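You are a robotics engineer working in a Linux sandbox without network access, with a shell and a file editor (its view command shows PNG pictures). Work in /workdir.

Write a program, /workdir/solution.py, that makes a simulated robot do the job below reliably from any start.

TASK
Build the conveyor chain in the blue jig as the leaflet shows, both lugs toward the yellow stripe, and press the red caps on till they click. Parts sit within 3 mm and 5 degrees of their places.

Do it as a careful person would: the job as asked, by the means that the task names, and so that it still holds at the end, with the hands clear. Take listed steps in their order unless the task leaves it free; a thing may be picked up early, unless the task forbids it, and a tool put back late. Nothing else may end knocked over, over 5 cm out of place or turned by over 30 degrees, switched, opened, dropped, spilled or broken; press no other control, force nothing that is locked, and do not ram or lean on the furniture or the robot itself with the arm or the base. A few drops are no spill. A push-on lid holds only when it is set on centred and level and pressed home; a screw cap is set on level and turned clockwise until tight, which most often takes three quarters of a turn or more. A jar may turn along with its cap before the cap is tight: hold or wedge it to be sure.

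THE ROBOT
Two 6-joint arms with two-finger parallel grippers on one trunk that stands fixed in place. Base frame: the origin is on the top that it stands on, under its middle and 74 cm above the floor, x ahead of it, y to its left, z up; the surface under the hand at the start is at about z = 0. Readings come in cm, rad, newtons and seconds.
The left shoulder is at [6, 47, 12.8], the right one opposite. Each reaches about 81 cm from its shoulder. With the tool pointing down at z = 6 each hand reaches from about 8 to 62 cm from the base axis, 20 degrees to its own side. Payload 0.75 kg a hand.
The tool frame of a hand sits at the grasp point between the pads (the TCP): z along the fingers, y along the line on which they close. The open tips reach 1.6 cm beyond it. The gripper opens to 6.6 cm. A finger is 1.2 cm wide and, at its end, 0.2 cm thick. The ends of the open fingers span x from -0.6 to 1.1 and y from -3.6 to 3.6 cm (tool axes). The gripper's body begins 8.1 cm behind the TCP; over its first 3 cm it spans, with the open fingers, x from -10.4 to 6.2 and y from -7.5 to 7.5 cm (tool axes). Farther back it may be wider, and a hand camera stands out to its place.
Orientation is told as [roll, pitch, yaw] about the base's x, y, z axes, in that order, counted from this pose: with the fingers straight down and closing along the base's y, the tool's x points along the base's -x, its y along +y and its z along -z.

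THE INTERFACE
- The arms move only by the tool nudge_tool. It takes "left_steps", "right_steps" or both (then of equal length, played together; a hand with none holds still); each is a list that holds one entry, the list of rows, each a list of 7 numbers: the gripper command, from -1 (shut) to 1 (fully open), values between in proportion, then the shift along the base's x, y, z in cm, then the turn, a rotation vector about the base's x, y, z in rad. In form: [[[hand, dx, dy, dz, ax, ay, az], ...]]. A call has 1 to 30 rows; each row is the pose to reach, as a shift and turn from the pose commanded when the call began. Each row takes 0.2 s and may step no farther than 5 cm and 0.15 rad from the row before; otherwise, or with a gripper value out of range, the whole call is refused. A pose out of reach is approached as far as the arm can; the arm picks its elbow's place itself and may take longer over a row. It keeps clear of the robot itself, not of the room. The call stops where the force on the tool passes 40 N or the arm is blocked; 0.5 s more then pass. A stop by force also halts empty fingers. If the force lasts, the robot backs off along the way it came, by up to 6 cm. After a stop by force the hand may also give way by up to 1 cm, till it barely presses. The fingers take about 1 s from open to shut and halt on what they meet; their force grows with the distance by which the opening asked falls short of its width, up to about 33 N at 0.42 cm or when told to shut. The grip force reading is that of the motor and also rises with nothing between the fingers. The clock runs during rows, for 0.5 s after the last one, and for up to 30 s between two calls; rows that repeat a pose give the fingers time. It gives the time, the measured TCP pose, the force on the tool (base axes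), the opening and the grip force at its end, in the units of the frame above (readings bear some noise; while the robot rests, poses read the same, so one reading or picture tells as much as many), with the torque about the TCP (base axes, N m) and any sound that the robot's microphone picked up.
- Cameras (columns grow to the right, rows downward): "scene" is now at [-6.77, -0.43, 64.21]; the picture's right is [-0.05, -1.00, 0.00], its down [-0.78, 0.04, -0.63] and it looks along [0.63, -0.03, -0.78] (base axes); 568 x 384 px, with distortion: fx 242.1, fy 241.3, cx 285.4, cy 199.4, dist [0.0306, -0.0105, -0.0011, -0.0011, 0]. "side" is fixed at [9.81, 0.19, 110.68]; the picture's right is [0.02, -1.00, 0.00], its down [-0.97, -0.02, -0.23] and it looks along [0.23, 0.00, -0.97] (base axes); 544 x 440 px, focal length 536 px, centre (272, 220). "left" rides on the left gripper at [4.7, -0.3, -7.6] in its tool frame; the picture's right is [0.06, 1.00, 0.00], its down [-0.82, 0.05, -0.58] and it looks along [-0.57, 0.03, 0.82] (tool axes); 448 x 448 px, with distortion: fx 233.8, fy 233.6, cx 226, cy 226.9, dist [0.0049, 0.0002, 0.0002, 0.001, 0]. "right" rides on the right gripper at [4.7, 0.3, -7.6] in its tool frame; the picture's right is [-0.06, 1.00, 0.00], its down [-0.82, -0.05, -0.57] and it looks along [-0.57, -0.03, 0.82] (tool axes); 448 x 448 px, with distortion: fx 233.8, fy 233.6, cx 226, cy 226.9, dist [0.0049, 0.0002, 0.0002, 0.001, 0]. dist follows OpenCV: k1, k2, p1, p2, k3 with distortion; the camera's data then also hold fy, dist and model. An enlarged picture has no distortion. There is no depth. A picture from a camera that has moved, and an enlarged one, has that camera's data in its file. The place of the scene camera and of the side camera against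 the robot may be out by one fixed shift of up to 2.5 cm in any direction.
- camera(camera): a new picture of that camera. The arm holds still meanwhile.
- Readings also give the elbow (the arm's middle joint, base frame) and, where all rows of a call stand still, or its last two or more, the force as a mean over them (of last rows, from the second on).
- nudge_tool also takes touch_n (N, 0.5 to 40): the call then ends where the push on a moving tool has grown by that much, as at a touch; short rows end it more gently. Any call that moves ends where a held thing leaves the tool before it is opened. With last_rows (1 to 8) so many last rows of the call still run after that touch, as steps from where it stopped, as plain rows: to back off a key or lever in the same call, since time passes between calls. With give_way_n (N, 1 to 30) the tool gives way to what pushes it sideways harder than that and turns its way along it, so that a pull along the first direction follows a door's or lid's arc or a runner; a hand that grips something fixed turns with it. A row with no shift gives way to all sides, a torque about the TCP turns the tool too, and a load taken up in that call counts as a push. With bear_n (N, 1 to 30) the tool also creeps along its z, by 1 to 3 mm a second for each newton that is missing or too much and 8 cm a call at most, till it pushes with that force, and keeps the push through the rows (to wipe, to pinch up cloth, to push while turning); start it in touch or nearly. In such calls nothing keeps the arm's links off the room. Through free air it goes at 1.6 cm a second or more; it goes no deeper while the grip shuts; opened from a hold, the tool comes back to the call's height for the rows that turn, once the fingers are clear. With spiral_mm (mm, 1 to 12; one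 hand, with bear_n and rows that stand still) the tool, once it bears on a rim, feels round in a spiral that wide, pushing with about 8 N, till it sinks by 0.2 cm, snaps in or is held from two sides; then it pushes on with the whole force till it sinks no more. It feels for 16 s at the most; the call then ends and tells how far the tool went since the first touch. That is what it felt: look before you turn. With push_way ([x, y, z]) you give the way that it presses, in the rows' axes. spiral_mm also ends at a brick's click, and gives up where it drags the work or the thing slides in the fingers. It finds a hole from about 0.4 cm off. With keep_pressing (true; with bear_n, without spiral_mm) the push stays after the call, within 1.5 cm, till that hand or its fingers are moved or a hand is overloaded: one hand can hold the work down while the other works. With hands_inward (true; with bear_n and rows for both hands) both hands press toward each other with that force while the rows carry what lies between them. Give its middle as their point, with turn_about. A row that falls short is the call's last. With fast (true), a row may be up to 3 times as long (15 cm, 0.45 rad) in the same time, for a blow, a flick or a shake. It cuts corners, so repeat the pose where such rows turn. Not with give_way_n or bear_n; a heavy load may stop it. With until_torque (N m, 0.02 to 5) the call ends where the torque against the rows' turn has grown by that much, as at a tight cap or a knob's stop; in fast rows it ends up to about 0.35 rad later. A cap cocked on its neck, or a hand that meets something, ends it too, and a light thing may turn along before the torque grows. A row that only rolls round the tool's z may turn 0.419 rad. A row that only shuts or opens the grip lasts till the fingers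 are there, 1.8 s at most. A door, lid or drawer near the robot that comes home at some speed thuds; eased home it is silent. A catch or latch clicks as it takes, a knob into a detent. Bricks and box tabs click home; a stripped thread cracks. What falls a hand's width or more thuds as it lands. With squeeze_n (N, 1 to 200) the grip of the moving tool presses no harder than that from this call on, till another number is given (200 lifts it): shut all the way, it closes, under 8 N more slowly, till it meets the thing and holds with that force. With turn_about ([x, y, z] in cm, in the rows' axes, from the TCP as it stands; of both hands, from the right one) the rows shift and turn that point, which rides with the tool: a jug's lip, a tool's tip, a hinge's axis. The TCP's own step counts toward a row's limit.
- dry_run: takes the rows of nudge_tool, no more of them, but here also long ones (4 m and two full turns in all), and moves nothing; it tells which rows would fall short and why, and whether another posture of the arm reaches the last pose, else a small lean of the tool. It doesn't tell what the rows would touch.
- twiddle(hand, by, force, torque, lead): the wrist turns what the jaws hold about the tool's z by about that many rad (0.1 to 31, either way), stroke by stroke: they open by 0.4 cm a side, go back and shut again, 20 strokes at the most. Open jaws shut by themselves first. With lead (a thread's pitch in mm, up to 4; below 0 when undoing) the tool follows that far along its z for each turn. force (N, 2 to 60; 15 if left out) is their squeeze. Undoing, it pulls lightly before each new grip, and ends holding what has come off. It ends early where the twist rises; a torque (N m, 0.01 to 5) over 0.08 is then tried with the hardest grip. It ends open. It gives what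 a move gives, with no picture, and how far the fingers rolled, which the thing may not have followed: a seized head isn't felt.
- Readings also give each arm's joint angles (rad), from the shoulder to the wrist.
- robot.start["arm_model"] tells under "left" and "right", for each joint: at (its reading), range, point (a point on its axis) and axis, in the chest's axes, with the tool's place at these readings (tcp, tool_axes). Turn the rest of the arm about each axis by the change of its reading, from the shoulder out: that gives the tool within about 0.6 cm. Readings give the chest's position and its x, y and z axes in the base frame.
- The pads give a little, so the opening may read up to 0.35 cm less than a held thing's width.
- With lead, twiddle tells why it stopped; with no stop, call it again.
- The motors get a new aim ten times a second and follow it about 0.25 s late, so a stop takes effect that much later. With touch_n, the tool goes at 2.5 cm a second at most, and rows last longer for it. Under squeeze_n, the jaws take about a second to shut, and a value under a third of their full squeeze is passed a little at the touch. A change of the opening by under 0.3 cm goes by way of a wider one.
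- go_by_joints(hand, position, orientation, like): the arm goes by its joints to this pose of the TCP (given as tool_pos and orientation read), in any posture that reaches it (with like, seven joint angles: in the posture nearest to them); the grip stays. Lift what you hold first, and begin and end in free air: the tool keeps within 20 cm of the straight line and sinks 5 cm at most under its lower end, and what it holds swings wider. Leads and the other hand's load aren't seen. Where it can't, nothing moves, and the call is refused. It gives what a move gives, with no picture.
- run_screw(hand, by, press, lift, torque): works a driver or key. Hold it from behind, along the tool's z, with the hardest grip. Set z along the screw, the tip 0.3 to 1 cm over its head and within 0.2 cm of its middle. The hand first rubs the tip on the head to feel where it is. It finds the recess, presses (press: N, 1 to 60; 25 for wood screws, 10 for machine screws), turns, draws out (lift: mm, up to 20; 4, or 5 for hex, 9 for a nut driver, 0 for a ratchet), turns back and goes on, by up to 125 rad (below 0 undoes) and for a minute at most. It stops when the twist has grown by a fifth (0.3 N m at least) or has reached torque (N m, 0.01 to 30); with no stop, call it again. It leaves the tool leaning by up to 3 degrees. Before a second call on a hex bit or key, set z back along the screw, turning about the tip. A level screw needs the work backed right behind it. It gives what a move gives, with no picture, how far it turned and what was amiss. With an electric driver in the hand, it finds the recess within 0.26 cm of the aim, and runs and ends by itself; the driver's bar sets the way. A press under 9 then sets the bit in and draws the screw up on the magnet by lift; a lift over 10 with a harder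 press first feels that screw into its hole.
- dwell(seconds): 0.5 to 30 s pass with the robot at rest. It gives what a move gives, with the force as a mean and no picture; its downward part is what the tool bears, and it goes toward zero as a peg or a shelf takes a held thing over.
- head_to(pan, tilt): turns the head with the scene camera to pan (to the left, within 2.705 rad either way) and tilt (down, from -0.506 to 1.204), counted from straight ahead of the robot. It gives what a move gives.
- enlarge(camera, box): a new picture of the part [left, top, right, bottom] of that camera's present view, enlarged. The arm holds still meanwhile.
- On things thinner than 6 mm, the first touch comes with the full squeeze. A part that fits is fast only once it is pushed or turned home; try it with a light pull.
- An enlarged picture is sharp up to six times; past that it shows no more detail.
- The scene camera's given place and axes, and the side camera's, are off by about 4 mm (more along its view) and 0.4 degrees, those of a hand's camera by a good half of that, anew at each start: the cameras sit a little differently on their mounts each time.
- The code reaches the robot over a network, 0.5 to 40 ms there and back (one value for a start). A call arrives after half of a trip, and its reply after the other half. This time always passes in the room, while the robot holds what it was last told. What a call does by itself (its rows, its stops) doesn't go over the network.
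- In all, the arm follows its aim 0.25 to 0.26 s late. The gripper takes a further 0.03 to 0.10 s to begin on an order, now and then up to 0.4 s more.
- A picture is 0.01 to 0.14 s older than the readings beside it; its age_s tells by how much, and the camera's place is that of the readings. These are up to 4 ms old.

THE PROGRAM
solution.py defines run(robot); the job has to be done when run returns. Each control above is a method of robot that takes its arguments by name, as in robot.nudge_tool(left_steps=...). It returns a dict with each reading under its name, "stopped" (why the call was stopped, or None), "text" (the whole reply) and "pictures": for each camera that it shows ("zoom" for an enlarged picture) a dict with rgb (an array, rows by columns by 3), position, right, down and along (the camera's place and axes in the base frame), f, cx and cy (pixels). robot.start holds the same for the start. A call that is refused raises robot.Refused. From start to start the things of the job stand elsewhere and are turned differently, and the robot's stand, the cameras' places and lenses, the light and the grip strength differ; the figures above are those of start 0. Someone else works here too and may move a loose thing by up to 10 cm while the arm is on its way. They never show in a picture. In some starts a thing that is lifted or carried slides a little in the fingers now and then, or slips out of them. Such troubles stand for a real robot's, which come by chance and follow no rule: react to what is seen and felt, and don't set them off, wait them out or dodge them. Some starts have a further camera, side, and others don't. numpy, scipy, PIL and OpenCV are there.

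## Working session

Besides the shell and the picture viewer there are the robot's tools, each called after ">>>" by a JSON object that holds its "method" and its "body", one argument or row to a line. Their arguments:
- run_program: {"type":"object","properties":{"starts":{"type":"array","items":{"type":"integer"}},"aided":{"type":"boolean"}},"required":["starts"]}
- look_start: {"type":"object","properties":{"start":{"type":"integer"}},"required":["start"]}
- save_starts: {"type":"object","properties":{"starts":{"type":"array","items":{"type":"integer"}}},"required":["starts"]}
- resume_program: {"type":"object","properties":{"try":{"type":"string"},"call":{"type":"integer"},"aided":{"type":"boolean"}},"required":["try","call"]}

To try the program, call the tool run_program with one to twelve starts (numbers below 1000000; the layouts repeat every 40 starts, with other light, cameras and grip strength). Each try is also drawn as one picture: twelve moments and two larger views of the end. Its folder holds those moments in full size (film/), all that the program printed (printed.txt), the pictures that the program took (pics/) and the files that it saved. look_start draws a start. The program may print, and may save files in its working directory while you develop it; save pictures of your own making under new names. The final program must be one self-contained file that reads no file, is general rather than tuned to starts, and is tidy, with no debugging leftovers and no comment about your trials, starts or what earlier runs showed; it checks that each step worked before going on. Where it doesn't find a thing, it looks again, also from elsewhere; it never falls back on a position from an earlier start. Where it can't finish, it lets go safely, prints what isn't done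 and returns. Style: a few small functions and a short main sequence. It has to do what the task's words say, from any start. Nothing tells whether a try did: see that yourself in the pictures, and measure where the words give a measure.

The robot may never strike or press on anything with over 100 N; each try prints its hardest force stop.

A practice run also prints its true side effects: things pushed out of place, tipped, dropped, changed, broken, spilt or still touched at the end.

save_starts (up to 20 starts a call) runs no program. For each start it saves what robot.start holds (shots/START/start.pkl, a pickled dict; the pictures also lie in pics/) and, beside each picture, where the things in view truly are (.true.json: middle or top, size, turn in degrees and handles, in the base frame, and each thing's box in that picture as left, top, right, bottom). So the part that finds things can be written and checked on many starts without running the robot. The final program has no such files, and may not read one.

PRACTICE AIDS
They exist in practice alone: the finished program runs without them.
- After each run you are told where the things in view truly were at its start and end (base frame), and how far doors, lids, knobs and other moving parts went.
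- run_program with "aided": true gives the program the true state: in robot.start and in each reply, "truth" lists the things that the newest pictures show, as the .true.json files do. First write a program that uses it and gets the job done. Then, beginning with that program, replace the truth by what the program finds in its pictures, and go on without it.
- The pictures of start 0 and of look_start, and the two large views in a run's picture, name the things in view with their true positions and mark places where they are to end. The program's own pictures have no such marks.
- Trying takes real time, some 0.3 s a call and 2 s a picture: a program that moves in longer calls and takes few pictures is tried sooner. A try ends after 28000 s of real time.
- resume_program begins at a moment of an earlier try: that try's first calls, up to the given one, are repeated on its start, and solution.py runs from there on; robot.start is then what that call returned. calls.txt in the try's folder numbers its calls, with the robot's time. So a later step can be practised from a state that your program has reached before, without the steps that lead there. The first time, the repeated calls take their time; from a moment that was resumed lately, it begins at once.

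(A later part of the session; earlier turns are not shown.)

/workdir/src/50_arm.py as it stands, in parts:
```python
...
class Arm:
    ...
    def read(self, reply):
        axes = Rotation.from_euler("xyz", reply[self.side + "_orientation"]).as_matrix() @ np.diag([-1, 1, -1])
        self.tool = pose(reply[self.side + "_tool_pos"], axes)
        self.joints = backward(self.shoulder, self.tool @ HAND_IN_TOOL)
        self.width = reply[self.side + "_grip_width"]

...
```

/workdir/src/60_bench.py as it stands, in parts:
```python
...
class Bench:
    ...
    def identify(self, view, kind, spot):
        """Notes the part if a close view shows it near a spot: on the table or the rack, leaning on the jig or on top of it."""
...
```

```bash
cd /workdir && cat dev/t17.py dev/dr.py dev/t15.py dev/t16.py dev/lib.py dev/wrap.py
```

```text
"""identify() on the drop data"""
exec(open('/workdir/dev/t16.py').read().split("def feats")[0])
O=pickle.load(open('/tmp/head.pkl','rb'))
import builtins
def one(i):
    global sorted
    d=H[i]; b=bench_for(d['head']); view=unview(d['view']); kind=KN[d['kind']]; spot=O[i]['spot'] if i in O else d['spot']; S=[]
    def sorted(x,**k): S[:]=builtins.sorted(x,**k); return S[:]
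    b.loose=[Part(KN[n],T) for n,T in O[i]['loose']] if i in O else [Part(KN[n],T) for n,T,f in d['head']['known']]
    b.identify(view,kind,spot); s,p=next(((s,p) for s,p in S if b.has_room(p)),(0,None))
    return i,s,p is not None and right(i,0,p.pose),p and p.pose
if __name__=='__main__':
  with Pool(2) as p: X=p.map(one,eval(sys.argv[1]) if len(sys.argv)>1 else list(R),1)
  print('wrong',[(i,round(float(s),2)) for i,s,r,T in X if truth_of(i) and not r])
  print('pos',[(i,round(float(s),2)) for i,s,r,T in builtins.sorted(X,key=lambda x:x[1]) if r][:10])
  print('neg',[(i,round(float(s),2)) for i,s,r,T in builtins.sorted(X,key=lambda x:-x[1]) if not truth_of(i)][:8])
  W=[x for x in X if (truth_of(x[0]) and (not x[2] or x[1]<.9)) or (not truth_of(x[0]) and x[1]>.9)][:12]
  if W: grid([draw(unview(H[i]['view']),KN[H[i]['kind']].shape,T,k=1)[50:400,50:400] for i,s,r,T in W],'view/a.png',4,1,[str(x[0]) for x in W])
import os; os.environ['OMP_NUM_THREADS']=os.environ['OPENBLAS_NUM_THREADS']='1'
exec(open('/workdir/dev/lib.py').read())
from multiprocessing import Pool
import types
cv2.setNumThreads(1)
KN={k.name:k for k in KINDS}
def unview(r):
    v=View(r['rgb'],r['focal'],r['centre'],r['camera'].copy()); v.clear=np.unpackbits(r['clear'])[:v.clear.size].reshape(v.clear.shape); return v
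H=[];HEAD=[]
for f in sorted(glob.glob('/workdir/runs/018*/drops.pkl')):
    D=pickle.load(open(f,'rb')); run=f.split('/')[-2]; D[0]['start']=pickle.load(open(f.replace('drops','log'),'rb'))[0]
    for d in D[1:]:
        d.update(run=run,first=D[0])
        if d['what']=='head': head=d; HEAD.append(d)
        else: d['head']=head; H.append(d)
def bench_for(head):
    f=head['first']; b=Bench(types.SimpleNamespace(start=f['start'])); b.jig,b.leaflet,b.eye,b.rack=f['jig'],f['leaflet'],f['eye'],f['rack']
    return b
"""hand stage: all hypotheses with their scores"""
exec(open('/workdir/dev/t14.py').read().split("if __name__=='__main__':\n    with")[0])
O=pickle.load(open('/tmp/head.pkl','rb'))
def hyps(i):
    d=H[i]; b=bench_for(d['head']); view=unview(d['view']); kind=KN[d['kind']]; spot=O[i]['spot'] if i in O else d['spot']
    ray=(b.eye-(*spot,1))/(b.eye[2]-1); levels=[(0,0,.15,1)]+[(1.4,0,.3,5)]*(kind is INNER_PLATE)
    if (abs(apply(inverse(b.jig),(*spot,0)))<(21+kind.radius,4+kind.radius,1)).all(): levels+=[(1,-0.3,.4,7),(1,0.3,.4,7),(1.7,0,.4,7)]
    hidden=b.covered(view); out=[]
    for roll,(z,s,dz,dt) in product((0,*kind.rolls),levels):
        p=pose((*spot,0)+(z+.5-1)*ray*(1,1,0)+(0,0,z))@turn('y',s)
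        F=[fit(view,kind.shape,g,spread(1.3,1.3,dz,dt,dt,10),pose(g[:3,3]),hidden) for g in [p@turn('z',a)@lying(kind,np.radians(roll)) for a in np.arange(1 if kind in ROUND and roll%180==0 else 12)*np.pi/6]]
        out+=[(roll,f.support,z,f.pose,f.offset) for f in sorted(F,key=lambda f:-f.support)[:4]]
    return out
if __name__=='__main__':
    I=[i for i,d in enumerate(H) if not any(d['head'] is HEAD[k] for k in(4,5))]
    with Pool(2) as p: R=dict(zip(I,p.map(hyps,I,1)))
    pickle.dump(R,open('/tmp/hyps.pkl','wb'))
exec(open('/workdir/dev/t14.py').read().split("if __name__=='__main__':\n    with")[0])
R=pickle.load(open('/tmp/hyps.pkl','rb'))
def silhouette(view,shape,place,grow):
    m=np.zeros(view.clear.shape,np.uint8); a=np.arange(16)*np.pi/8+.01; c=np.c_[np.cos(a),np.sin(a)]
    for x,y,l,w,r,b,t,_ in shape.solids:
        ring=(x,y)+np.sign(c)*(l,w)+c*(r+grow); P=np.vstack([np.insert(ring,2,z,axis=1) for z in(b-grow,t+grow)])
        cv2.fillConvexPoly(m,cv2.convexHull(np.round(view.pixels(apply(place,P))).astype(np.int32)),1)
    return (m&view.clear)>0
def suited(view,kind):
    r,g,b=np.log(cv2.GaussianBlur(view.rgb,(0,0),1.5)+8.).transpose(2,0,1); T=np.dstack([r-g,b-g,g])
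    table=np.median(T[(T[...,1]<.1)&(view.clear>0)],axis=0); T=T-table
    like=lambda t,s:np.exp(-.5*(((T-t)/s)**2).sum(2))
    own=like(kind.tint,(.05+.3*kind.tint[0],.15+.2*abs(kind.tint[1]),.7))
    return own/(own+like((0,0,-.1),(.04,.06,.35))+.05)
def right(i,roll,T):
    t=truth_of(i); k=KN[H[i]['kind']]
    if not t: return False
    tilt=np.degrees(lean(T)); tt=t['tilt']; f=(lambda x:min(x,180-x)) if k in(ROLLER,INNER_PLATE) else (lambda x:x)
    c=apply(T,(k.shape.edges[:,:3].min(0)+k.shape.edges[:,:3].max(0))/2); ok=abs(f(tilt)-f(tt))<16 and np.hypot(*(c[:2]-H[i]['spot']))<(2.5 if k is ROLLER else 1.7)
    return ok and (k in ROUND or abs((np.degrees(heading(T))-t['yaw']+90)%180-90)<12)
def feats(i):
    d=H[i]; b=bench_for(d['head']); view=unview(d['view']); kind=KN[d['kind']]; S=suited(view,kind); out=[]
    j=i+1 if i+1<len(H) and (H[i+1]['spot']==d['spot']).all() else i-1; v2=unview(H[j]['view'])
    for roll,sup,z,T,off in R[i]:
        if sup<.45: continue
        F=Fitter(view,kind.shape,T,np.eye(6),hidden=b.covered(view)); E=F.visible(np.zeros(6))
        if len(E)<20: continue
        uv,n,_=F.project(E,np.zeros(6)); o,e=view.crossings(uv,n,4); s=(e*np.exp(-o**2/2/1.1**2)).max(1)
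        cells=len(np.unique(np.round(uv[s>.5]/5),axis=0))*5/view.focal*(inverse(view.camera)@T)[2,3]/(len(kind.shape.edges)*SPACING)
        ins=silhouette(view,kind.shape,T,0); ring=silhouette(view,kind.shape,T,.5)&~silhouette(view,kind.shape,T,.1)
        s2=fit(v2,kind.shape,T,spread(.3,.3,.2,1,1,1),hidden=b.covered(v2)).support
        out.append((right(i,roll,T),sup,cells,S[ins].mean() if ins.any() else 0,S[ring].mean() if ring.any() else 0,s2,roll==0,z==0))
    return np.array(out,float).reshape(-1,8)
if __name__=='__main__':
    with Pool(2) as p: X=dict(zip(R,p.map(feats,R,1)))
    pickle.dump(X,open('/tmp/feats.pkl','wb'))
import glob,sys,pickle,time,json,os
for f in sorted(glob.glob('/workdir/src/*.py')): exec(compile(open(f).read(),f,'exec'))
sys.path.insert(0,'/workdir/tools'); from lm import grid; from truth import things
np.set_printoptions(suppress=True,linewidth=200,precision=2)
def draw(view,shape,T,img=None,col=(0,255,0),k=2,hidden=None,gamma=1):
    if img is None: img=cv2.resize((255*(view.rgb/255.)**gamma).astype(np.uint8),None,fx=k,fy=k,interpolation=cv2.INTER_CUBIC)
    E=Fitter(view,shape,T,np.eye(6),hidden=hidden).visible(np.zeros(6))
    for u,v in (view.pixels(apply(T,E[:,:3]))+0.5)*k-0.5: cv2.circle(img,(int(u*16),int(v*16)),10,col,-1,cv2.LINE_AA,4)
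    return img
def pic_view(p):
    return View(p['rgb'],p['f'],(p['cx']-.5,p['cy']-.5),pose(p['position'],Rotation.from_matrix(np.c_[p['right'],p['down'],p['along']]).as_matrix()))


# ================================================================ development wrapper
import pickle, traceback, sys, time as _time
np.set_printoptions(suppress=True, linewidth=200, precision=2)
_OUT, _REPLIES, _SHOTS = [], [], []
_STATE = dict(time=0.0)


def note(*items):
    _OUT.append(f"{len(_REPLIES):4d} " + " ".join(f"{i:.2f}" if isinstance(i, float) else str(i) for i in items))


class _Recorder:
    def __init__(self, robot):
        self._robot, self.start, self.Refused = robot, robot.start, robot.Refused

    def __getattr__(self, name):
        def call(**options):
            reply = getattr(self._robot, name)(**options)
            kept = dict(reply, pictures={k: dict(p, rgb=None) for k, p in reply.get("pictures", {}).items()})
            _REPLIES.append((name, options, kept))
            return reply
        return call


_fit, _play, _look, _run = fit, Arm.play, Arm.look, run


def fit(view, shape, guess, covariance, pivot=None, hidden=None):
    found = _fit(view, shape, guess, covariance, pivot, hidden)
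    if hasattr(view, "marks") and sys._getframe(1).f_code.co_name not in ("find_parts", "best"):
        edges = Fitter(view, shape, found.pose, np.eye(6), hidden=hidden).visible(np.zeros(6))
        view.marks.append(view.pixels(apply(found.pose, edges[:, :3])).astype(np.float32))
        note("   fit", sys._getframe(1).f_code.co_name, len(edges), float(found.support), found.offset * [1, 1, 1, 57, 57, 57], "z", float(found.pose[2, 3]))
    return found


def _logged_look(self, *arguments):
    view = _look(self, *arguments)
    view.marks = []
    _SHOTS.append((len(_REPLIES), view.marks))
    return view


def _logged_play(self, postures, *arguments, **options):
    try:
        return _play(self, postures, *arguments, **options)
    finally:
        r = _REPLIES[-1][2]
        caller = sys._getframe(1)
        goal = caller.f_locals.get("goal")
        miss = difference(self.hand, goal) * [1, 1, 1, 57, 57, 57] if getattr(goal, "shape", 0) == (4, 4) else ""
        extra = [l for l in r["text"].split("\n") if not l.startswith(("time", "left_", "right_", "chest", "head pan", "left joints", "right joints"))]
        note("     ", self.side[0], caller.f_code.co_name, r.get("time"), self.hand[:3, 3], miss, "w", self.width, "F", r.get(self.side + "_contact_force"), *extra)


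Arm.look, Arm.play = _logged_look, _logged_play


def print(*items):
    note("PRINT", *items)


def run(robot):
    try:
        _run(_Recorder(robot))
        sys.stdout.write(f"calls {len(_REPLIES)} troubles {sum('TROUBLE' in l for l in _OUT)} parts {sum('PART' in l for l in _OUT)} rests {sum('REST' in l for l in _OUT)} " + "".join(l for l in _OUT if 'Not fin' in l) + "\n")
    except Exception:
        note(traceback.format_exc())
        sys.stdout.write(traceback.format_exc()[-300:])
    finally:
        open("out.txt", "w").write("\n".join(_OUT) + "\n")
        pickle.dump((robot.start, _REPLIES, _SHOTS), open("log.pkl", "wb"))
```

```bash
cd /workdir && cat src/50_arm.py src/65_plan.py
```

```text
# ---------------------------------------------------------------- the arms

# The hand's frame lies between the fingertips: z points to the wrist, x to the camera's side.
HAND_IN_TOOL = pose((0.25, 0, 1.6), np.diag([1.0, -1, -1]))
TOOL_IN_HAND = inverse(HAND_IN_TOOL)
WRIST_IN_HAND = TOOL_IN_HAND @ shift(z=-19.98)
UPPER_ARM, FOREARM, KINK = np.hypot(30, 5.955), 30.0, np.arctan2(5.955, 30)
LOWEST = np.array([-3.0, -1.75, KINK + 0.2, -3.0, 0.1, -3.0])
HIGHEST = np.array([3.0, 1.2, 3.05, 3.0, 2.15, 3.0])
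STICTION = np.array([0.005, 0.014, 0.005, 0.001, 0.0005, 0.003])
SAG = np.array([0, 0.014, 0.008, 0, 0, 0])
STIFFNESS = np.array([4000, 20000, 20000, 1200, 5000, 800])  # N cm / rad
WIDEST = 6.6
FINGER = np.array([(-0.6, -0.04, -0.05), (0.6, -0.04, -0.05), (0.65, 0.3, -0.05), (2.5, 2.1, 7), (1.5, 3, 8.5), (-1.5, -0.04, 8)])


def forward(shoulder, joints):
    """The hand's pose at the joint angles."""
    waist, lift, elbow, roll, bend, spin = joints
    return (pose(shoulder) @ turn("z", waist) @ turn("y", lift + KINK) @ shift(z=UPPER_ARM) @ turn("y", elbow - KINK)
            @ shift(z=FOREARM) @ turn("z", roll) @ turn("y", bend) @ turn("z", spin) @ inverse(WRIST_IN_HAND))


def backward(shoulder, hand):
    """The joint angles for a pose of the hand; the elbow is straight where it is too far."""
    x, y, z = (hand @ WRIST_IN_HAND)[:3, 3] - shoulder
    cosine = np.clip((x * x + y * y + z * z - UPPER_ARM ** 2 - FOREARM ** 2) / (2 * UPPER_ARM * FOREARM), -1, 1)
    waist, elbow = np.arctan2(y, x), np.arccos(cosine)
    lift = np.arctan2(np.hypot(x, y), z) - np.arctan2(FOREARM * np.sin(elbow), UPPER_ARM + FOREARM * cosine)
    wrist = turn("y", -lift - elbow) @ turn("z", -waist) @ hand @ WRIST_IN_HAND
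    return np.array([waist, lift - KINK, elbow + KINK, np.arctan2(wrist[1, 2], wrist[0, 2]), lean(wrist),
                     np.arctan2(wrist[2, 1], -wrist[2, 0])])


class Arm:
    """An arm that learns, from its camera, by how much its joints and its base are off their readings."""

    def __init__(self, robot, side):
        self.robot, self.side, self.sign = robot, side, 1 if side == "left" else -1
        self.shoulder = np.array([6, 47 * self.sign, 12.8])
        self.errors = np.zeros(9)
        self.doubt = np.diag(np.r_[np.radians([0.5, 0.4, 0.4, 2.5, 2.5, 2.5]), 1, 1, 0.3] ** 2)
        self.read(robot.start)
        self.aim, self.opening = self.joints - SAG, WIDEST
        self.load, self.handle, self.heard = None, None, set()
        self.mount = TOOL_IN_HAND @ inverse(self.tool) @ camera_of(robot.start["pictures"][side])
        self.home = shift(25, 40 * self.sign, 23) @ turn("z", np.pi)

    def read(self, reply):
        axes = Rotation.from_euler("xyz", reply[self.side + "_orientation"]).as_matrix() @ np.diag([-1, 1, -1])
        self.tool = pose(reply[self.side + "_tool_pos"], axes)
        self.joints = backward(self.shoulder, self.tool @ HAND_IN_TOOL)
        self.width = reply[self.side + "_grip_width"]

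    def hand_at(self, joints, errors=None):
        errors = self.errors if errors is None else errors
        return forward(self.shoulder + errors[6:], joints + errors[:6])

    def joints_for(self, hand):
        return backward(self.shoulder + self.errors[6:], hand) - self.errors[:6]

    @property
    def hand(self):
        return self.hand_at(self.joints)

    def links(self, joints):
        """The outermost points of the upper arm and the forearm."""
        upper = pose(self.shoulder + self.errors[6:]) @ turn("z", joints[0]) @ turn("y", joints[1])
        fore = upper @ turn("y", KINK) @ shift(z=UPPER_ARM) @ turn("y", joints[2] - KINK)
        return np.vstack([apply(upper, [(1.3, -4.7, 31.7), (1.3, 4.7, 31.7), (-1, -2, 31.7), (-1, 2, 31.7)]),
                          apply(fore, list(product([0], (-3.5, 3.5), (12, 18, 24, 30))))])

    def distance_from_base(self, hand, points):
        """How near points of the hand come to the axis of the arm's base, as the robot reckons it."""
        points = apply(forward(self.shoulder, self.joints_for(hand)), points)
        return np.hypot(*(points[abs(points[:, 2] - 5) < 3.5] - self.shoulder)[:, :2].T).min(initial=99)

    def jacobian(self):
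        return np.array([difference(self.hand_at(self.joints + step), self.hand) for step in 1e-4 * np.eye(6)]).T / 1e-4

    def steps(self, start, aims):
        """The tool's shifts and turns from one aim of the motors to others."""
        first, *tools = (forward(self.shoulder, joints) @ TOOL_IN_HAND for joints in [start, *aims])
        return np.array([difference(tool, first) for tool in tools])

    def play(self, postures):
        """Drives the arm through the postures, and checks that it was not stopped and has kept its load."""
        aims = [self.aim]
        for aim in np.clip(np.array(postures) - SAG, LOWEST, HIGHEST):
            sizes = np.linalg.norm(self.steps(aims[-1], [aim]).reshape(2, 3), axis=1) / (4.5, 0.14)
            aims += list(np.linspace(aims[-1], aim, int(sizes.max()) + 2)[1:])
        for batch in np.array_split(aims[1:], len(aims) // 31 + 1):
            rows = np.insert(self.steps(self.aim, batch), 0, 2 * self.opening / WIDEST - 1, axis=1)
            reply = self.robot.nudge_tool(**{self.side + "_steps": [rows.tolist()]})
            self.heard |= {sound for sound in ("snap", "pop") if sound in str(reply.get("heard"))}
            short = reply["stopped"] or "out of reach" in reply["text"]
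            self.read(self.robot.dwell(seconds=1) if short else reply)
            self.aim = self.joints - SAG if short else batch[-1]
            if self.load and self.width < 0.35 * self.handle.width:
                name, self.load = self.load.kind.name, None
                raise Trouble(f"the {name} slipped out of the fingers")
            if short:
                raise Trouble(f"the {self.side} arm fell short ({reply['stopped'] or 'out of reach'})")

    def way(self, start, goal, pace):
        """Postures along which the wrist goes straight and the fingertips rise or sink evenly."""
        first, last = self.joints_for(start), self.joints_for(goal)
        ends = [np.r_[(hand @ WRIST_IN_HAND)[:2, 3], hand[2, 3]] for hand in (start, goal)]
        hands = []
        for share in np.linspace(0, 1, 17):
            hand = self.hand_at(first + share * (last - first))
            hands.append(shift(*ends[0] + share * (ends[1] - ends[0]) - np.r_[(hand @ WRIST_IN_HAND)[:2, 3], hand[2, 3]]) @ hand)
        steps = np.array([difference(*pair) for pair in zip(hands[1:], hands)]).reshape(-1, 2, 3)
        rows = np.r_[0, np.cumsum((np.linalg.norm(steps, axis=2) / (pace, 0.12)).max(1))]
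        marks = np.linspace(0, rows[-1], int(rows[-1]) + 2)[1:]
        return np.array([np.interp(marks, rows, angles) for angles in zip(*map(self.joints_for, hands))]).T

    def move(self, goal, pace=3.5):
        """Moves the hand, aiming ahead of each joint by what it will hang back."""
        postures = self.way(self.hand, goal, pace)
        leads = STICTION * np.clip(np.diff([self.joints, *postures], axis=0) * len(postures) / 0.003, -1, 1)
        self.play([self.joints + leads[0], *postures + leads, postures[-1] + leads[-1]])
        if np.linalg.norm((self.hand - goal)[:3, 3]) > 2.5:
            raise Trouble(f"something is in the way of the {self.side} hand")

    def settle(self, goal, within):
        """Comes down onto a pose in free air, each joint from a known side, and corrects the aim till it is met."""
        target = self.joints_for(goal)
        rise = self.joints_for(shift(z=0.4) @ goal) - target
        side, last, correction = np.copysign(1, rise), np.zeros(3), 0
        start, end = target + rise + side * (STICTION + 0.005), target - side * STICTION
        for gain in 0.9, 0.8, 0.6, 0.5, 0.5, 0.5:
            self.play([start, *np.linspace(start, end, 3), end])
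            miss, more = difference(self.hand, goal), gain * (self.joints - target)
            if miss[:3] @ last > (within + 0.45) ** 2 or np.linalg.norm(self.jacobian()[:3] @ (correction + more)) > 1.6:
                self.aim = self.aim - correction
                raise Trouble(f"something is in the way of the {self.side} hand")
            self.aim, correction, last = self.aim + more, correction + more, miss[:3]
            if np.hypot(*miss[:2]) < within and abs(miss[2]) < within + 0.08 and np.linalg.norm(miss[3:]) < within / 5:
                return

    def lower(self, goal, point=(0, 0, 0)):
        """Sinks by short steps, which press only lightly, and tells how far above its goal a point came to rest."""
        height = apply(self.hand - goal, point)[2]
        while True:
            wanted = max(height - 0.9, -0.35)
            self.move(shift(z=wanted) @ goal, 0.4)
            height = apply(self.hand - goal, point)[2]
            if height > wanted + 0.35 or wanted < -0.1:
                return height

    def press(self, forces):
        """Pushes straight down with each force in turn, till something snaps."""
        rest, give = self.joints, -self.jacobian()[2] / STIFFNESS
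        for force in forces:
            if "snap" not in self.heard:
                self.play([rest + give * (force - 3), rest + give * force, rest + give * force])

    def grip(self, opening):
        """Eases off where the hand stands, and opens or shuts the fingers."""
        self.opening = opening
        self.play([self.joints] * 2)

    def release(self):
        self.grip(0)
        self.load = None
        self.grip(self.handle.opening)
        self.move(shift(z=2.5) @ self.hand, 0.8)

    def look(self, point, radius):
        """An enlarged picture of what lies within the radius of a point, with the fingers masked."""
        camera = self.hand @ self.mount
        whole = self.robot.start["pictures"][self.side]
        seen, size = apply(inverse(camera), point), np.array(whole["rgb"].shape[1::-1])
        half = np.clip(whole["f"] * radius / seen[2], size.min() / 8, size.min() / 2)
        middle = np.clip(whole["f"] * seen[:2] / seen[2] + (whole["cx"], whole["cy"]), half, size - half)
        box = np.r_[middle - half, middle + half].astype(int).tolist()
        picture = self.robot.enlarge(camera=self.side, box=box)["pictures"]["zoom"]
        view = View(picture["rgb"], picture["f"], lens_of(picture)[0][:2, 2], camera)
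        for side in -1, 1:
            view.mask(apply(self.hand, (FINGER + (0, self.width / 2, 0)) * (1, side, 1)))
        return view

    def learn(self, view, shape, guess, leeway, hidden=None):
        """Fits a thing whose pose is known to within the leeway, and corrects the arm and the view by it."""
        hand, near = self.hand, pose(np.r_[self.hand[:2, 3], guess[2, 3]])
        effect = np.array([untwist(inverse(near) @ hand @ inverse(self.hand_at(self.joints, self.errors + step)) @ near)
                           for step in 1e-4 * np.eye(9)]).T / 1e-4
        expected = effect @ self.doubt @ effect.T + leeway + spread(0.25, 0.25, 0.25, 0.6, 0.6, 0.6)
        found = fit(view, shape, guess, expected, near, hidden)
        if found.support > SURE and found.offset @ np.linalg.solve(expected, found.offset) < 25:
            gain = self.doubt @ effect.T @ np.linalg.inv(expected)
            self.errors = self.errors + gain @ found.offset
            self.doubt = self.doubt - gain @ (expected - found.covariance) @ gain.T
            correction = self.hand @ inverse(hand)
            view.camera, found.pose = correction @ view.camera, correction @ found.pose
        return found

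    def check_mount(self, views):
        """Corrects the camera's place on the hand by where the views show the fingers."""
        fits = [fit(view.unmasked(), finger_shape(self.width), view.camera @ inverse(self.mount),
                    spread(0.25, 0.25, 0.45, 0.3, 0.3, 0.3), view.camera) for view in views]
        self.mount = self.mount @ inverse(twist(np.median([found.offset for found in fits], axis=0)))
# ---------------------------------------------------------------- choosing how to hold a part

CRUISE = 10.0
BEARABLE = 25.0  # the greatest awkwardness that is put up with
BODY = np.array([*product((-3, 3), (-7.5, -3.7, 0, 3.7, 7.5), [9.7]), *product((-3, 3), (-7.5, 7.5), [13]), (6, 0, 8), (6, 0, 11),
                 *product((-11, -7), (-2.5, 2.5), (11, 15)), *product((-3, 3), (-3, 3), [24])])


@dataclass
class Grasp:
    cost: float
    arm: Arm
    handle: Handle
    attitude: np.ndarray  # the hand's axes in the frame of the part
    taken: float          # which of its like turns the part is taken to lie in
    turned: float         # by how much it ends turned on its place

    def hand(self, place, back=0.0):
        """The hand's pose on the part at a place, drawn back along the fingers."""
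        return place @ hold(self.handle, self.attitude, place) @ shift(z=back)


def hold(handle, attitude, place):
    """The hand's pose in the frame of a part that lies at a place, as deep as the part and the table allow."""
    held = shift(*handle.middle) @ attitude
    return held @ shift(z=-min((hand[2, 3] - 0.52 * abs(hand[2, 0]) - floor) / max(hand[2, 2], 0.8)
                               for hand, floor in ((held, handle.bottom), (place @ held, -0.1))))


def finger_points(handle):
    """Points around the room that the fingers sweep as they close on a handle."""
    z = np.arange(0, 8.1, 0.8)
    back, front, thickness = (np.interp(z, (0, 1.6, 4, 8), sizes)
                              for sizes in ((-0.55, -0.85, -2.3, -4), (0.55, 0.9, 1.6, 2.5), (0.2, 0.55, 1.3, 2.6)))
    inner, outer = handle.width / 2 + 0 * z, handle.opening / 2 + thickness
    return np.vstack([np.c_[x, side * y, z] for x, y, side in product((back, 0 * z, front), (inner, outer), (-1, 1))])


def raised(hand, height=CRUISE):
    """The hand lifted to a height: straight up, or back along its fingers where an arm's base is near."""
    way = hand[:3, 2] / hand[2, 2] if np.hypot(hand[0, 3] - 6, abs(hand[1, 3]) - 47) < 16 else np.array([0, 0, 1])
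    return shift(*way * max(0, height - hand[2, 3])) @ hand


def strain(arm, hand, ease, obstacles):
    """A cost that grows as the joints come within the ease of their limits, or the arm near an obstacle."""
    joints = arm.joints_for(hand)
    room = np.minimum(joints - LOWEST, HIGHEST - joints)
    gap = obstacles.distance(arm.links(joints)).min() if room.min() > 0.1 else 0
    return 12 * (np.maximum(ease - room, 0) ** 2).sum() + 0.5 * joints[3] ** 2 + 0.2 * max(4 - gap, 0) ** 2 if gap > 1 else np.inf


def awkwardness(arm, hand, fingers, obstacles):
    """The cost of working with the hand at a pose, and of coming and going."""
    cost = strain(arm, hand, (0, 0, 0.75, 0, 0.55, 0.3), obstacles) if lean(hand) < 0.85 else np.inf
    if cost == np.inf:
        return cost
    cost += max(strain(arm, raised(stop), (0, 0, 0.45, 0, 0.4, 0.2), obstacles) for stop in (hand, hand @ shift(z=7)))
    cost += sum(2 * np.exp(-((difference(hand, other) / (4, 4, 20, 0.4, 0.4, 0.6)) ** 2).sum()) for other in obstacles.shunned)
    gap = obstacles.distance(apply(hand, fingers)).min()
    cost += 4 * max(0.5 - gap, 0) ** 2 + 30 * max(0.15 - gap, 0)
    body = apply(hand, BODY)
    gap = min(obstacles.distance(body).min(), body[:, 2].min())
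    cost += 0.3 * max(4 - gap, 0) ** 2 + 20 * max(1 - gap, 0)
    return cost + 4 * max(12.5 - arm.distance_from_base(hand, fingers), 0) ** 2


def like_turns(kind):
    return np.arange(kind.turns) * 2 * np.pi / kind.turns


def best_grasp(arms, kind, source, target, obstacles):
    """The least awkward way for one of the arms to take a part at the source and set it down at the target."""
    handle, turns, grasps = kind.handles[0], like_turns(kind), []
    fingers = finger_points(handle)
    for arm, angle, tilt in product(arms, np.radians(handle.angles), np.radians(handle.tilts)):
        attitude = turn("z", angle) @ turn("y", -tilt)
        held = hold(handle, attitude, source)
        take, give = (np.array([awkwardness(arm, place @ turn("z", turned) @ held, fingers, obstacles) for turned in turns])
                      for place in (source, shift(z=0.3) @ target))
        cost = take.min() + give.min() + (5 if kind is CAP else 3) * (tilt - 0.05) ** 2 + 0.3 * np.sin(2 * angle) ** 2
        grasps.append(Grasp(cost, arm, handle, attitude, turns[take.argmin()], turns[give.argmin()]))
    return min(grasps, key=lambda grasp: grasp.cost)


def rescuing_grasp(arms, part, obstacles):
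    """The best way to take a part however it lies; the more the hand is over its top, the better."""
    grasps = []
    for handle in part.kind.handles:
        fingers = finger_points(handle)
        for arm, angle, tilt, taken in product(arms, np.radians(handle.angles), np.radians(handle.tilts), like_turns(part.kind)):
            attitude, place = turn("z", angle) @ turn("y", -tilt), part.pose @ turn("z", taken)
            hand = place @ hold(handle, attitude, place)
            cost = awkwardness(arm, hand, fingers, obstacles) + 3 * abs(tilt) + 2 * lean(hand) ** 2 + 20 * hand[2, 1] ** 2
            grasps.append(Grasp(cost - 3 * lean(place), arm, handle, attitude, taken, 0))
    return min(grasps, key=lambda grasp: grasp.cost)


def free_places(kind, angles, obstacles):
    """Places for a part on the table between the arms, each with a cost for being cramped."""
    spots = np.array(list(product(np.arange(12, 30, 2.0), np.arange(-24, 25, 2.0), [0.5])))
    crowding = np.maximum(kind.radius + 2 - obstacles.distance(spots), 0) ** 2 + (spots[:, 1] / 15) ** 4 + 0.002 * (spots[:, 0] - 18) ** 2
    for spot, angle in product(spots[np.argsort(crowding)[:4]], angles):
        place = shift(*spot[:2]) @ turn("z", angle)
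        gap = obstacles.distance(apply(place, kind.shape.edges[::4, :3])).min()
        yield 2 * max(1.5 - gap, 0) ** 2, place


def relay_place(arms, part, target, obstacles):
    """The free place from which a part is best taken anew, and the cost of going by it."""
    places = free_places(part.kind, np.arange(0, 2 * np.pi / part.kind.turns, np.pi / 4), obstacles)
    return min(((cost + sum(best_grasp(arms, part.kind, *ends, obstacles).cost for ends in ((part.pose, place), (place, target))), place)
                for cost, place in places), key=lambda option: option[0])


def lying(kind, roll):
    """The pose of a part that is rolled about its x and just touches the table, with its middle over the origin."""
    points = apply(turn("x", roll), kind.shape.edges[:, :3])
    return shift(y=-points[:, 1].mean(), z=0.05 - points[:, 2].min()) @ turn("x", roll)


def resting_place(arm, obstacles):
    """The free place where an arm can best lay down the part that it holds, as upright as may be."""
    load, fingers, options = arm.load, finger_points(arm.handle), []
    for (cost, place), roll in product(free_places(load.kind, np.arange(12) * np.pi / 6, obstacles), np.radians(range(-135, 136, 15))):
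        place = place @ lying(load.kind, roll)
        hand = place @ inverse(load.pose)
        options.append((cost + awkwardness(arm, hand, fingers, obstacles) + 5 * abs(roll) + 2 * lean(hand) ** 2, place))
    return min(options, key=lambda option: option[0])[1]


def lookout(arms, spot, obstacles):
    """An arm, and a pose of its hand from which its camera sees a spot."""
    fingers = finger_points(ROLLER.handles[0])
    hands = [shift(*spot[:2], 2) @ turn("z", angle) @ turn("y", -tilt) @ shift(z=9)
             for angle, tilt in product(np.arange(12) * np.pi / 6, np.radians(UPRIGHT))]
    return min(((awkwardness(arm, hand, fingers, obstacles) + lean(hand) ** 2, arm, hand) for arm, hand in product(arms, hands)),
               key=lambda option: option[0])


def route(arm, start, goal, obstacles):
    """The stops of a way with room to spare: straight, or over the open middle of the table."""
    def risk(stops):
        postures = np.vstack([arm.way(*leg, 2) for leg in zip([start, *stops], stops)])
        gaps = np.array([obstacles.distance(np.vstack([arm.links(joints), apply(arm.hand_at(joints), points)])).min() for joints in postures])
        return np.exp(-gaps).sum() + 30 * abs(postures - np.clip(postures, LOWEST, HIGHEST)).max() + 0.2 * len(stops)

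    load = [apply(arm.load.pose, arm.load.kind.shape.edges[::6, :3])] if arm.load else []
    points = np.vstack([BODY, finger_points(ROLLER.handles[0]), *load])
    middle = arm.joints_for(shift(26, 22 * arm.sign, 12))
    first, last = (arm.hand_at(np.r_[middle[:5], arm.joints_for(hand)[5]]) for hand in (start, goal))
    return min([goal], [first, goal], [last, goal], [first, last, goal], key=risk)
```

```bash
cd /workdir && cat src/70_task.py dev/t14.py
```

```text
# ---------------------------------------------------------------- moving about

def travel(bench, arm, goal):
    """Takes the other arm out of the way, then goes up, across and down."""
    for other in bench.arms:
        if other is not arm:
            park(bench, other)
    if arm.hand[2, 3] < CRUISE - 1.5:
        arm.move(raised(arm.hand), 1.5)
    for stop in route(arm, arm.hand, raised(goal), bench.obstacles()):
        arm.move(stop)
    if goal[2, 3] <= CRUISE:
        arm.settle(goal, 0.8)


def park(bench, arm):
    if np.linalg.norm(difference(arm.home, arm.hand)[:3]) > 6:
        travel(bench, arm, arm.home)


def calibrate(bench, arm):
    """Lets an arm learn its errors from a few looks at the jig."""
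    x, y = bench.jig[:2, 3]
    looks = []
    for dx, dy, z, angle in (0, 15, 11, 1.7), (2, 14, 10, 3.1), (0, 15, 10, 4.6):
        travel(bench, arm, shift(x + dx, y + arm.sign * dy, z) @ turn("z", arm.sign * angle))
        looks.append((arm.joints, arm.look(apply(arm.hand, (1, 0, -4)), 9)))
    arm.check_mount([view for _, view in looks])
    supports = []
    for arm.joints, view in looks:
        view.camera = arm.hand @ arm.mount
        supports.append(arm.learn(view, JIG, bench.jig, 0).support)
    if np.median(supports) < SURE:
        raise Trouble(f"the {arm.side} hand's camera does not see the jig")


def hand_views(bench):
    """Views of the table around the jig from the hands."""
    for arm, (dx, dy) in product(bench.arms, ((4, 17), (-10, 17))):
        arm.opening = WIDEST
        travel(bench, arm, shift(*bench.jig[:2, 3] + (dx, arm.sign * dy), 15) @ turn("z", -arm.sign * np.pi / 2) @ turn("y", -0.6))
        yield arm.look(apply(arm.hand, (0, 0, -5)), 50)


def survey(bench):
    """Finds the jig and the loose parts with the head, and with the hands what the head does not see."""
    bench.loose = []
    bench.search(bench.scene_views())
    if bench.jig is None:
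        raise Trouble("the jig is not found")
    for arm in bench.arms[::-1]:
        if not arm.errors.any():
            calibrate(bench, arm)
    if bench.missing():
        bench.search(hand_views(bench))
    bench.rack = bench.rack or [(part.pose @ shift(x, 0, -0.7), (0.4, 4, 0.7), 0)
                                for part in bench.loose if part.kind is INNER_PLATE for x in (-2.3, 2.3)]


# ---------------------------------------------------------------- handling the parts

NEARLY = spread(0.12, 0.12, 0.12, 0.25, 0.25, 0.3)


def seen(found, name):
    if found.support < SURE:
        raise Trouble(f"the {name} is not seen where it should be")
    return found.pose


def pick(bench, part, grasp):
    """Takes a loose part."""
    arm, kind = grasp.arm, part.kind
    place = part.pose @ turn("z", grasp.taken)
    travel(bench, arm, grasp.hand(place, 7))
    bench.loose.remove(part)
    view = arm.look(place[:3, 3], kind.radius + 3)
    place = seen(arm.learn(view, kind.shape, place, part.leeway(), bench.covered(view)), kind.name)
    arm.handle, arm.opening = grasp.handle, grasp.handle.opening
    arm.move(grasp.hand(place, 2.5), 1.5)
    arm.settle(grasp.hand(place, 2), 0.3)
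    view = arm.look(place[:3, 3], kind.radius + 1.5)
    place = seen(fit(view, kind.shape, place, NEARLY, hidden=bench.covered(view)), kind.name)
    arm.settle(grasp.hand(place, 0.6), 0.12)
    arm.move(grasp.hand(place), 0.4)
    note('PICK', kind.name, untwist(inverse(grasp.hand(place)) @ arm.hand) * [1, 1, 1, 57, 57, 57])
    arm.grip(0)
    if abs(arm.width - grasp.handle.width + 0.1) > 0.26:
        raise Trouble(f"the fingers missed the {kind.name}")
    held = inverse(arm.hand) @ place
    arm.load = Part(kind, shift(y=-apply(held, grasp.handle.middle)[1]) @ held)


def see_load(arm, view):
    """Finds how the held part lies in the fingers now; it may have slid."""
    load = arm.load
    fits = [fit(view, load.kind.shape, arm.hand @ load.pose, leeway, arm.hand)
            for leeway in (spread(0.15, 0.08, 0.15, 1, 2, 1.5), spread(0.5, 0.08, 0.6, 1.5, 8, 4))]
    load.pose = inverse(arm.hand) @ seen(fits[int(fits[1].support > fits[0].support + 0.05)], f"held {load.kind.name}")
    note('HELD', untwist(load.pose) * [1, 1, 1, 57, 57, 57])


def put_down(bench, arm, place):
    """Lays the held part on the table. One that is let go askew has to be found anew."""
    load, goal = arm.load, place @ inverse(arm.load.pose)
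    travel(bench, arm, shift(z=6) @ goal)
    arm.move(shift(z=2) @ goal, 1.5)
    arm.lower(shift(z=-0.5) @ goal)
    if lean(place) < 0.1:
        bench.loose.append(Part(load.kind, place))
    else:
        bench.stale = True
    arm.release()


def align(bench, arm, place):
    """Brings the held part right above its place in the jig's frame, and returns the jig's pose as the hand sees it."""
    chain, load, jig = bench.chain(), arm.load, None
    for _ in range(5):
        view = arm.look(apply(arm.hand, load.pose[:3, 3] + (0.7, 0, 0)), 6.5)
        see_load(arm, arm.look(arm.hand[:3, 3], 2.5) if load.kind is CAP else view)
        hidden = behind(view, load.kind.shape, arm.hand @ load.pose)
        jig = seen(arm.learn(view, chain, bench.jig, 0, hidden) if jig is None else fit(view, chain, jig, NEARLY, jig @ place, hidden), "jig")
        hover = jig @ shift(z=load.kind.depth + 0.4) @ place
        miss = difference(hover, arm.hand @ load.pose)
        note('ALIGN', miss * [1, 1, 1, 57, 57, 57])
        miss = np.linalg.norm(miss * (1, 1, 0.3, 2, 2, HALF))
        if load.kind in (ROLLER, INNER_PLATE) and (arm.hand @ load.pose)[2, 3] > PIN_TOP:
            arm.settle(raised(hover, PIN_TOP + 0.4) @ inverse(load.pose), 0.2)
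        if miss > 0.08:
            arm.settle(hover @ inverse(load.pose), 0.07)
        if miss < 0.2:
            return jig
    raise Trouble(f"the {load.kind.name} does not come to rest above its place")


def inspect(bench, arm, kind, place, jig):
    """The jig's pose, and in its frame the pose of the part that should be at a place and cannot be below it."""
    chain, view = bench.chain(), arm.look((jig @ place)[:3, 3], 7)
    jig = seen(fit(view, chain, jig, NEARLY, jig @ place, behind(view, kind.shape, jig @ place)), "jig")
    hidden = behind(view, chain, jig, -0.03)
    found = fit(view, kind.shape, jig @ place, spread(0.1, 0.1, 0.2, 1.5, 1.5, 1), hidden=hidden)
    stuck = fit(view, kind.shape, jig @ shift(z=kind.depth / 3) @ place, spread(0.2, 0.2, kind.depth / 3, 3, 6, 2), hidden=hidden)
    found = stuck if stuck.support > found.support + 0.08 else found
    note('SEATED', kind.name, place[0, 3] / PITCH, difference(inverse(jig) @ found.pose, place) * [1, 1, 1, 57, 57, 57], found.support)
    found = inverse(jig) @ seen(found, kind.name)
    ray = (inverse(jig) @ view.camera - found)[:3, 3]
    return jig, shift(*ray / ray[2] * max(place[2, 3] - found[2, 3], 0) * (kind is not CAP)) @ found


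def tap(arm, top):
    """Presses a cap home with the shut fingertips."""
    goal = pose(top, arm.hand[:3, :3])
    arm.grip(0)
    arm.settle(shift(z=0.5) @ goal, 0.1)
    arm.lower(goal)
    arm.press((10, 16, 22, 27, 32))
    arm.grip(0)
    arm.move(shift(z=2) @ arm.hand, 0.8)
    arm.grip(3)


def confirm(bench, arm, kind, seat, jig):
    """Checks that a part sits in its place, a cap pressed home. One that does not is a loose part again."""
    place = bench.seat(kind, seat)
    jig, found = inspect(bench, arm, kind, place, jig)
    if kind is CAP and "snap" not in arm.heard:
        tap(arm, apply(jig @ found, (0, 0, 1.45)))
        jig, found = inspect(bench, arm, kind, place, jig)
    if "snap" in arm.heard or abs(Part(kind, found).spine() - Part(kind, place).spine()).max() < 0.25:
        bench.build_in(kind, seat, found)
    else:
        bench.loose.append(Part(kind, bench.jig @ found, slack=4))


def insert(bench, arm, seat, turned):
    """Sets the held part into its place. At the last try it is let go as soon as it is on its guides."""
    load, kind = arm.load, arm.load.kind
    place = bench.seat(kind, seat) @ turn("z", turned)
    bench.tried.append((kind, seat))
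    arm.heard.discard("snap")
    travel(bench, arm, bench.jig @ raised(place, 8) @ inverse(load.pose))
    for limit in 1, 1, 1, 3:
        jig = align(bench, arm, place)
        height = arm.lower(jig @ place @ inverse(load.pose), load.pose[:3, 3])
        note('REST', kind.name, difference(inverse(jig) @ arm.hand @ load.pose, place) * [1, 1, 1, 57, 57, 57])
        if height < min(limit, 0.8 * kind.depth - 0.07):
            break
        arm.move(shift(z=kind.depth - height + 1) @ arm.hand, 0.5)
    else:
        raise Trouble(f"the {kind.name} does not go in")
    if kind is CAP:
        arm.press((10, 15, 20, 24))
    arm.release()
    confirm(bench, arm, kind, seat, jig)


def choose_part(bench, kind, seat):
    """The loose part for a seat: one that lies on the jig, or else the one in the like order along it."""
    parts = sorted((part for part in bench.loose if part.kind is kind), key=lambda part: (inverse(bench.jig) @ part.pose)[0, 3])
    if not parts:
        raise Trouble(f"no further {kind.name} is found")
    strays = [part for part in parts if part.slack]
    return (strays or parts[:1 + sum(other < seat for other in bench.open_seats(kind))])[-1]


def advance(bench, kind, seat):
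    """Takes a part one step toward its seat: into the jig, or to where a hand can take it there."""
    part, target = choose_part(bench, kind, seat), bench.jig @ bench.seat(kind, seat)
    obstacles = bench.obstacles(part)
    grasp = best_grasp(bench.arms, kind, part.pose, target, obstacles)
    cost, place = relay_place(bench.arms, part, target, obstacles) if grasp.cost > 3 else (np.inf, None)
    note('PART', kind.name, seat, part.pose[:3, 3], grasp.arm.side, grasp.cost, np.degrees([np.arcsin(grasp.attitude[2, 0]), heading(grasp.attitude), grasp.turned]), cost)
    if min(cost, grasp.cost) > BEARABLE:
        grasp = rescuing_grasp(bench.arms, part, obstacles)
        note('RESCUE', grasp.cost, grasp.arm.side, untwist(part.pose), untwist(grasp.attitude))
        if grasp.cost > BEARABLE:
            raise Trouble(f"the {kind.name} is out of reach")
        pick(bench, part, grasp)
        put_down(bench, grasp.arm, resting_place(grasp.arm, obstacles))
    elif cost + 1 < grasp.cost:
        grasp = best_grasp(bench.arms, kind, part.pose, place, obstacles)
        pick(bench, part, grasp)
        put_down(bench, grasp.arm, place @ turn("z", grasp.turned))
    else:
        pick(bench, part, grasp)
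        insert(bench, grasp.arm, seat, grasp.turned)


# ---------------------------------------------------------------- recovering from trouble

def clear_hands(bench):
    """Lays down what the hands hold and takes them out of the way."""
    for arm in sorted(bench.arms * 3, key=lambda arm: arm.hand[2, 3]):
        try:
            if arm.load:
                put_down(bench, arm, resting_place(arm, bench.obstacles()))
            if arm.opening == 0:
                arm.grip(min(arm.width + 1.2, WIDEST))
            park(bench, arm)
        except (Trouble, bench.robot.Refused) as trouble:
            print(f"While clearing the hands, {trouble}.")


def revisit(bench, kind, seat):
    """Looks whether a lost part has got into its place."""
    place = bench.jig @ bench.seat(kind, seat)
    grasp = best_grasp(bench.arms, kind, place, place, bench.obstacles())
    arm = grasp.arm
    arm.opening = grasp.handle.opening
    arm.heard.discard("snap")
    travel(bench, arm, raised(grasp.hand(place @ turn("z", grasp.taken)), 8.5))
    view = arm.look(place[:3, 3], 8)
    jig = arm.learn(view, bench.chain(), bench.jig, 0, behind(view, kind.shape, place))
    with suppress(Trouble):
        confirm(bench, arm, kind, seat, seen(jig, "jig"))


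def seek(bench, kind, spots):
    """Looks closely for a lost part: in the places tried for it, then at the spots."""
    for seat in bench.open_seats(kind):
        if (kind, seat) in bench.tried and kind in bench.missing():
            revisit(bench, kind, seat)
    for spot in spots:
        cost, arm, hand = lookout(bench.arms, spot, bench.obstacles())
        if cost < BEARABLE and kind in bench.missing():
            arm.opening = WIDEST
            travel(bench, arm, hand)
            bench.identify(arm.look((*spot, 1), 9), kind, spot)
            note('SPOT', spot, cost, 'none' if kind in bench.missing() else untwist(bench.loose[-1].pose))


def take_stock(bench, kind):
    """Finds all loose parts anew. One of the kind that turns up in a new place may have fallen over."""
    before, again = [part for part in bench.loose if not part.slack], bool(bench.overviews)
    clear_hands(bench)
    survey(bench)
    bench.loose = [next((old for old in before if old.kind is new.kind and np.linalg.norm((new.pose - old.pose)[:2, 3]) < 0.8), new)
                   for new in bench.loose]
    doubted = [part for part in bench.loose if again and part.kind is kind and part not in before]
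    spots = [part.pose[:2, 3] for part in doubted] + bench.traces(kind)[:5]
    bench.loose = [part for part in bench.loose if part not in doubted]
    seek(bench, kind, spots)
    bench.stale = False


def complete(bench, kind, seat):
    """Works on one seat till its part is in, and looks anew after each trouble."""
    for _ in range(10):
        try:
            if bench.stale:
                take_stock(bench, kind)
            if seat in bench.open_seats(kind):
                advance(bench, kind, seat)
        except (Trouble, bench.robot.Refused) as trouble:
            print(f"Looking again, as {trouble}.")
            note('TROUBLE', trouble)
            bench.shunned.append(min((arm.hand for arm in bench.arms), key=lambda hand: hand[2, 3]))
            bench.stale = True
        if seat not in bench.open_seats(kind):
            return
    raise Trouble(f"a {kind.name} could not be put in")


def secure_caps(bench):
    """Goes over the caps again if one was heard to come off."""
    if any("pop" in arm.heard for arm in bench.arms):
        bench.built, bench.stale = [(kind, seat) for kind, seat in bench.built if kind is not CAP], True
        for seat in CAP.seats:
            complete(bench, CAP, seat)


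def run(robot):
    bench = Bench(robot)
    try:
        for arm in bench.arms:
            arm.move(arm.home)
        for kind in KINDS:
            for seat in kind.seats:
                complete(bench, kind, seat)
        secure_caps(bench)
    except Trouble as trouble:
        undone = ", ".join(f"{len(bench.open_seats(kind))} x {kind.name}" for kind in KINDS if bench.open_seats(kind))
        print(f"Not finished, as {trouble}. Still to put in: {undone}.")
    clear_hands(bench)
"""head stage on the drop data"""
exec(open('/workdir/dev/dr.py').read())
CAPS={8:90,18:90,36:0,42:90,58:180,72:0,78:90,92:90,106:0,114:180,118:0,162:0,168:180}
def truth_of(i):
    d=H[i]
    if d['kind']=='cap':
        j=i if i in CAPS else i-1
        return dict(tilt=CAPS[j],centre=[*d['spot'],.7],yaw=0,foot_top_z=[1.5*(j==92),0]) if j in CAPS else None
    t=[t for t in d['head']['truth'] if t['name'].endswith(d['kind'])]
    t=min(t,key=lambda t:np.hypot(*(t['centre'][:2]-d['spot'])))
    return t if np.hypot(*(t['centre'][:2]-d['spot']))<3.5 else None
def head_stage(k):
    h=HEAD[k]; b=bench_for(h); v=unview(h['view']); b.overviews=[unview(h['first']['view']),v]; b.search([v]); out={}
    for i,d in enumerate(H):
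        t=truth_of(i)
        if d['head'] is h and t:
            kind=KN[d['kind']]; z=t['centre'][2]; app=d['spot']+(d['spot']-b.eye[:2])*(z-1)/(b.eye[2]-z)
            near=[p for p in b.loose if np.hypot(*(p.pose[:2,3]-app))<(1.2 if kind is CAP else 2.5)]
            S=b.suspect_spots(kind); D=[np.hypot(*(s-app)) for s in S]
            out[i]=dict(near=[(p.kind.name,p.pose) for p in near],rank=int(np.argmin(D)) if D and min(D)<5 else -1,spot=S[np.argmin(D)] if D and min(D)<5 else app,err=min(D+[99]),loose=[(p.kind.name,p.pose) for p in b.loose if p not in near])
    return out
if __name__=='__main__':
    with Pool(2) as p: O=p.map(head_stage,[k for k,h in enumerate(HEAD) if k not in(4,5)])
    O={i:o for x in O for i,o in x.items()}; pickle.dump(O,open('/tmp/head.pkl','wb')); last=None; good=0
    for i,o in O.items():
        if last is not None and (H[i]['spot']==last).all(): continue
        last=H[i]['spot']; t=truth_of(i); k=H[i]['kind']; tilt=t['tilt']%180 if k in('roller','inner plate') else t['tilt']
        plain=tilt<3 and abs(t['foot_top_z'][0]-KN[k].stock)<.15
        if plain and [n for n,_ in o['near']]==[k]: good+=1; continue
        print(i,k[:3],'tilt',tilt,'foot',t['foot_top_z'][0],'->',[n[:3] for n,_ in o['near']],'rank',o['rank'],round(o['err'],1))
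    print('plain and found',good)
```

```bash
cd /workdir && python - <<'E'
s=open('dev/t17.py').read()
s=s.replace("b.identify(view,kind,spot); s,p=","L=list(b.loose); b.identify(view,kind,spot); b.loose=L; s,p=")
open('dev/t17.py','w').write(s)
E
time python dev/t17.py
```

```text
wrong [(92, 1.2)]
pos [(85, 0.99), (15, 1.03), (6, 1.05), (146, 1.05), (84, 1.06), (14, 1.07), (104, 1.07), (93, 1.08), (149, 1.08), (70, 1.09)]
neg [(98, 1.26), (99, 1.02), (134, 1.01), (67, 0.99), (140, 0.93), (66, 0.85), (170, 0.79), (171, 0.77)]
real	5m3.226s
user	9m22.117s
sys	0m38.018s
```

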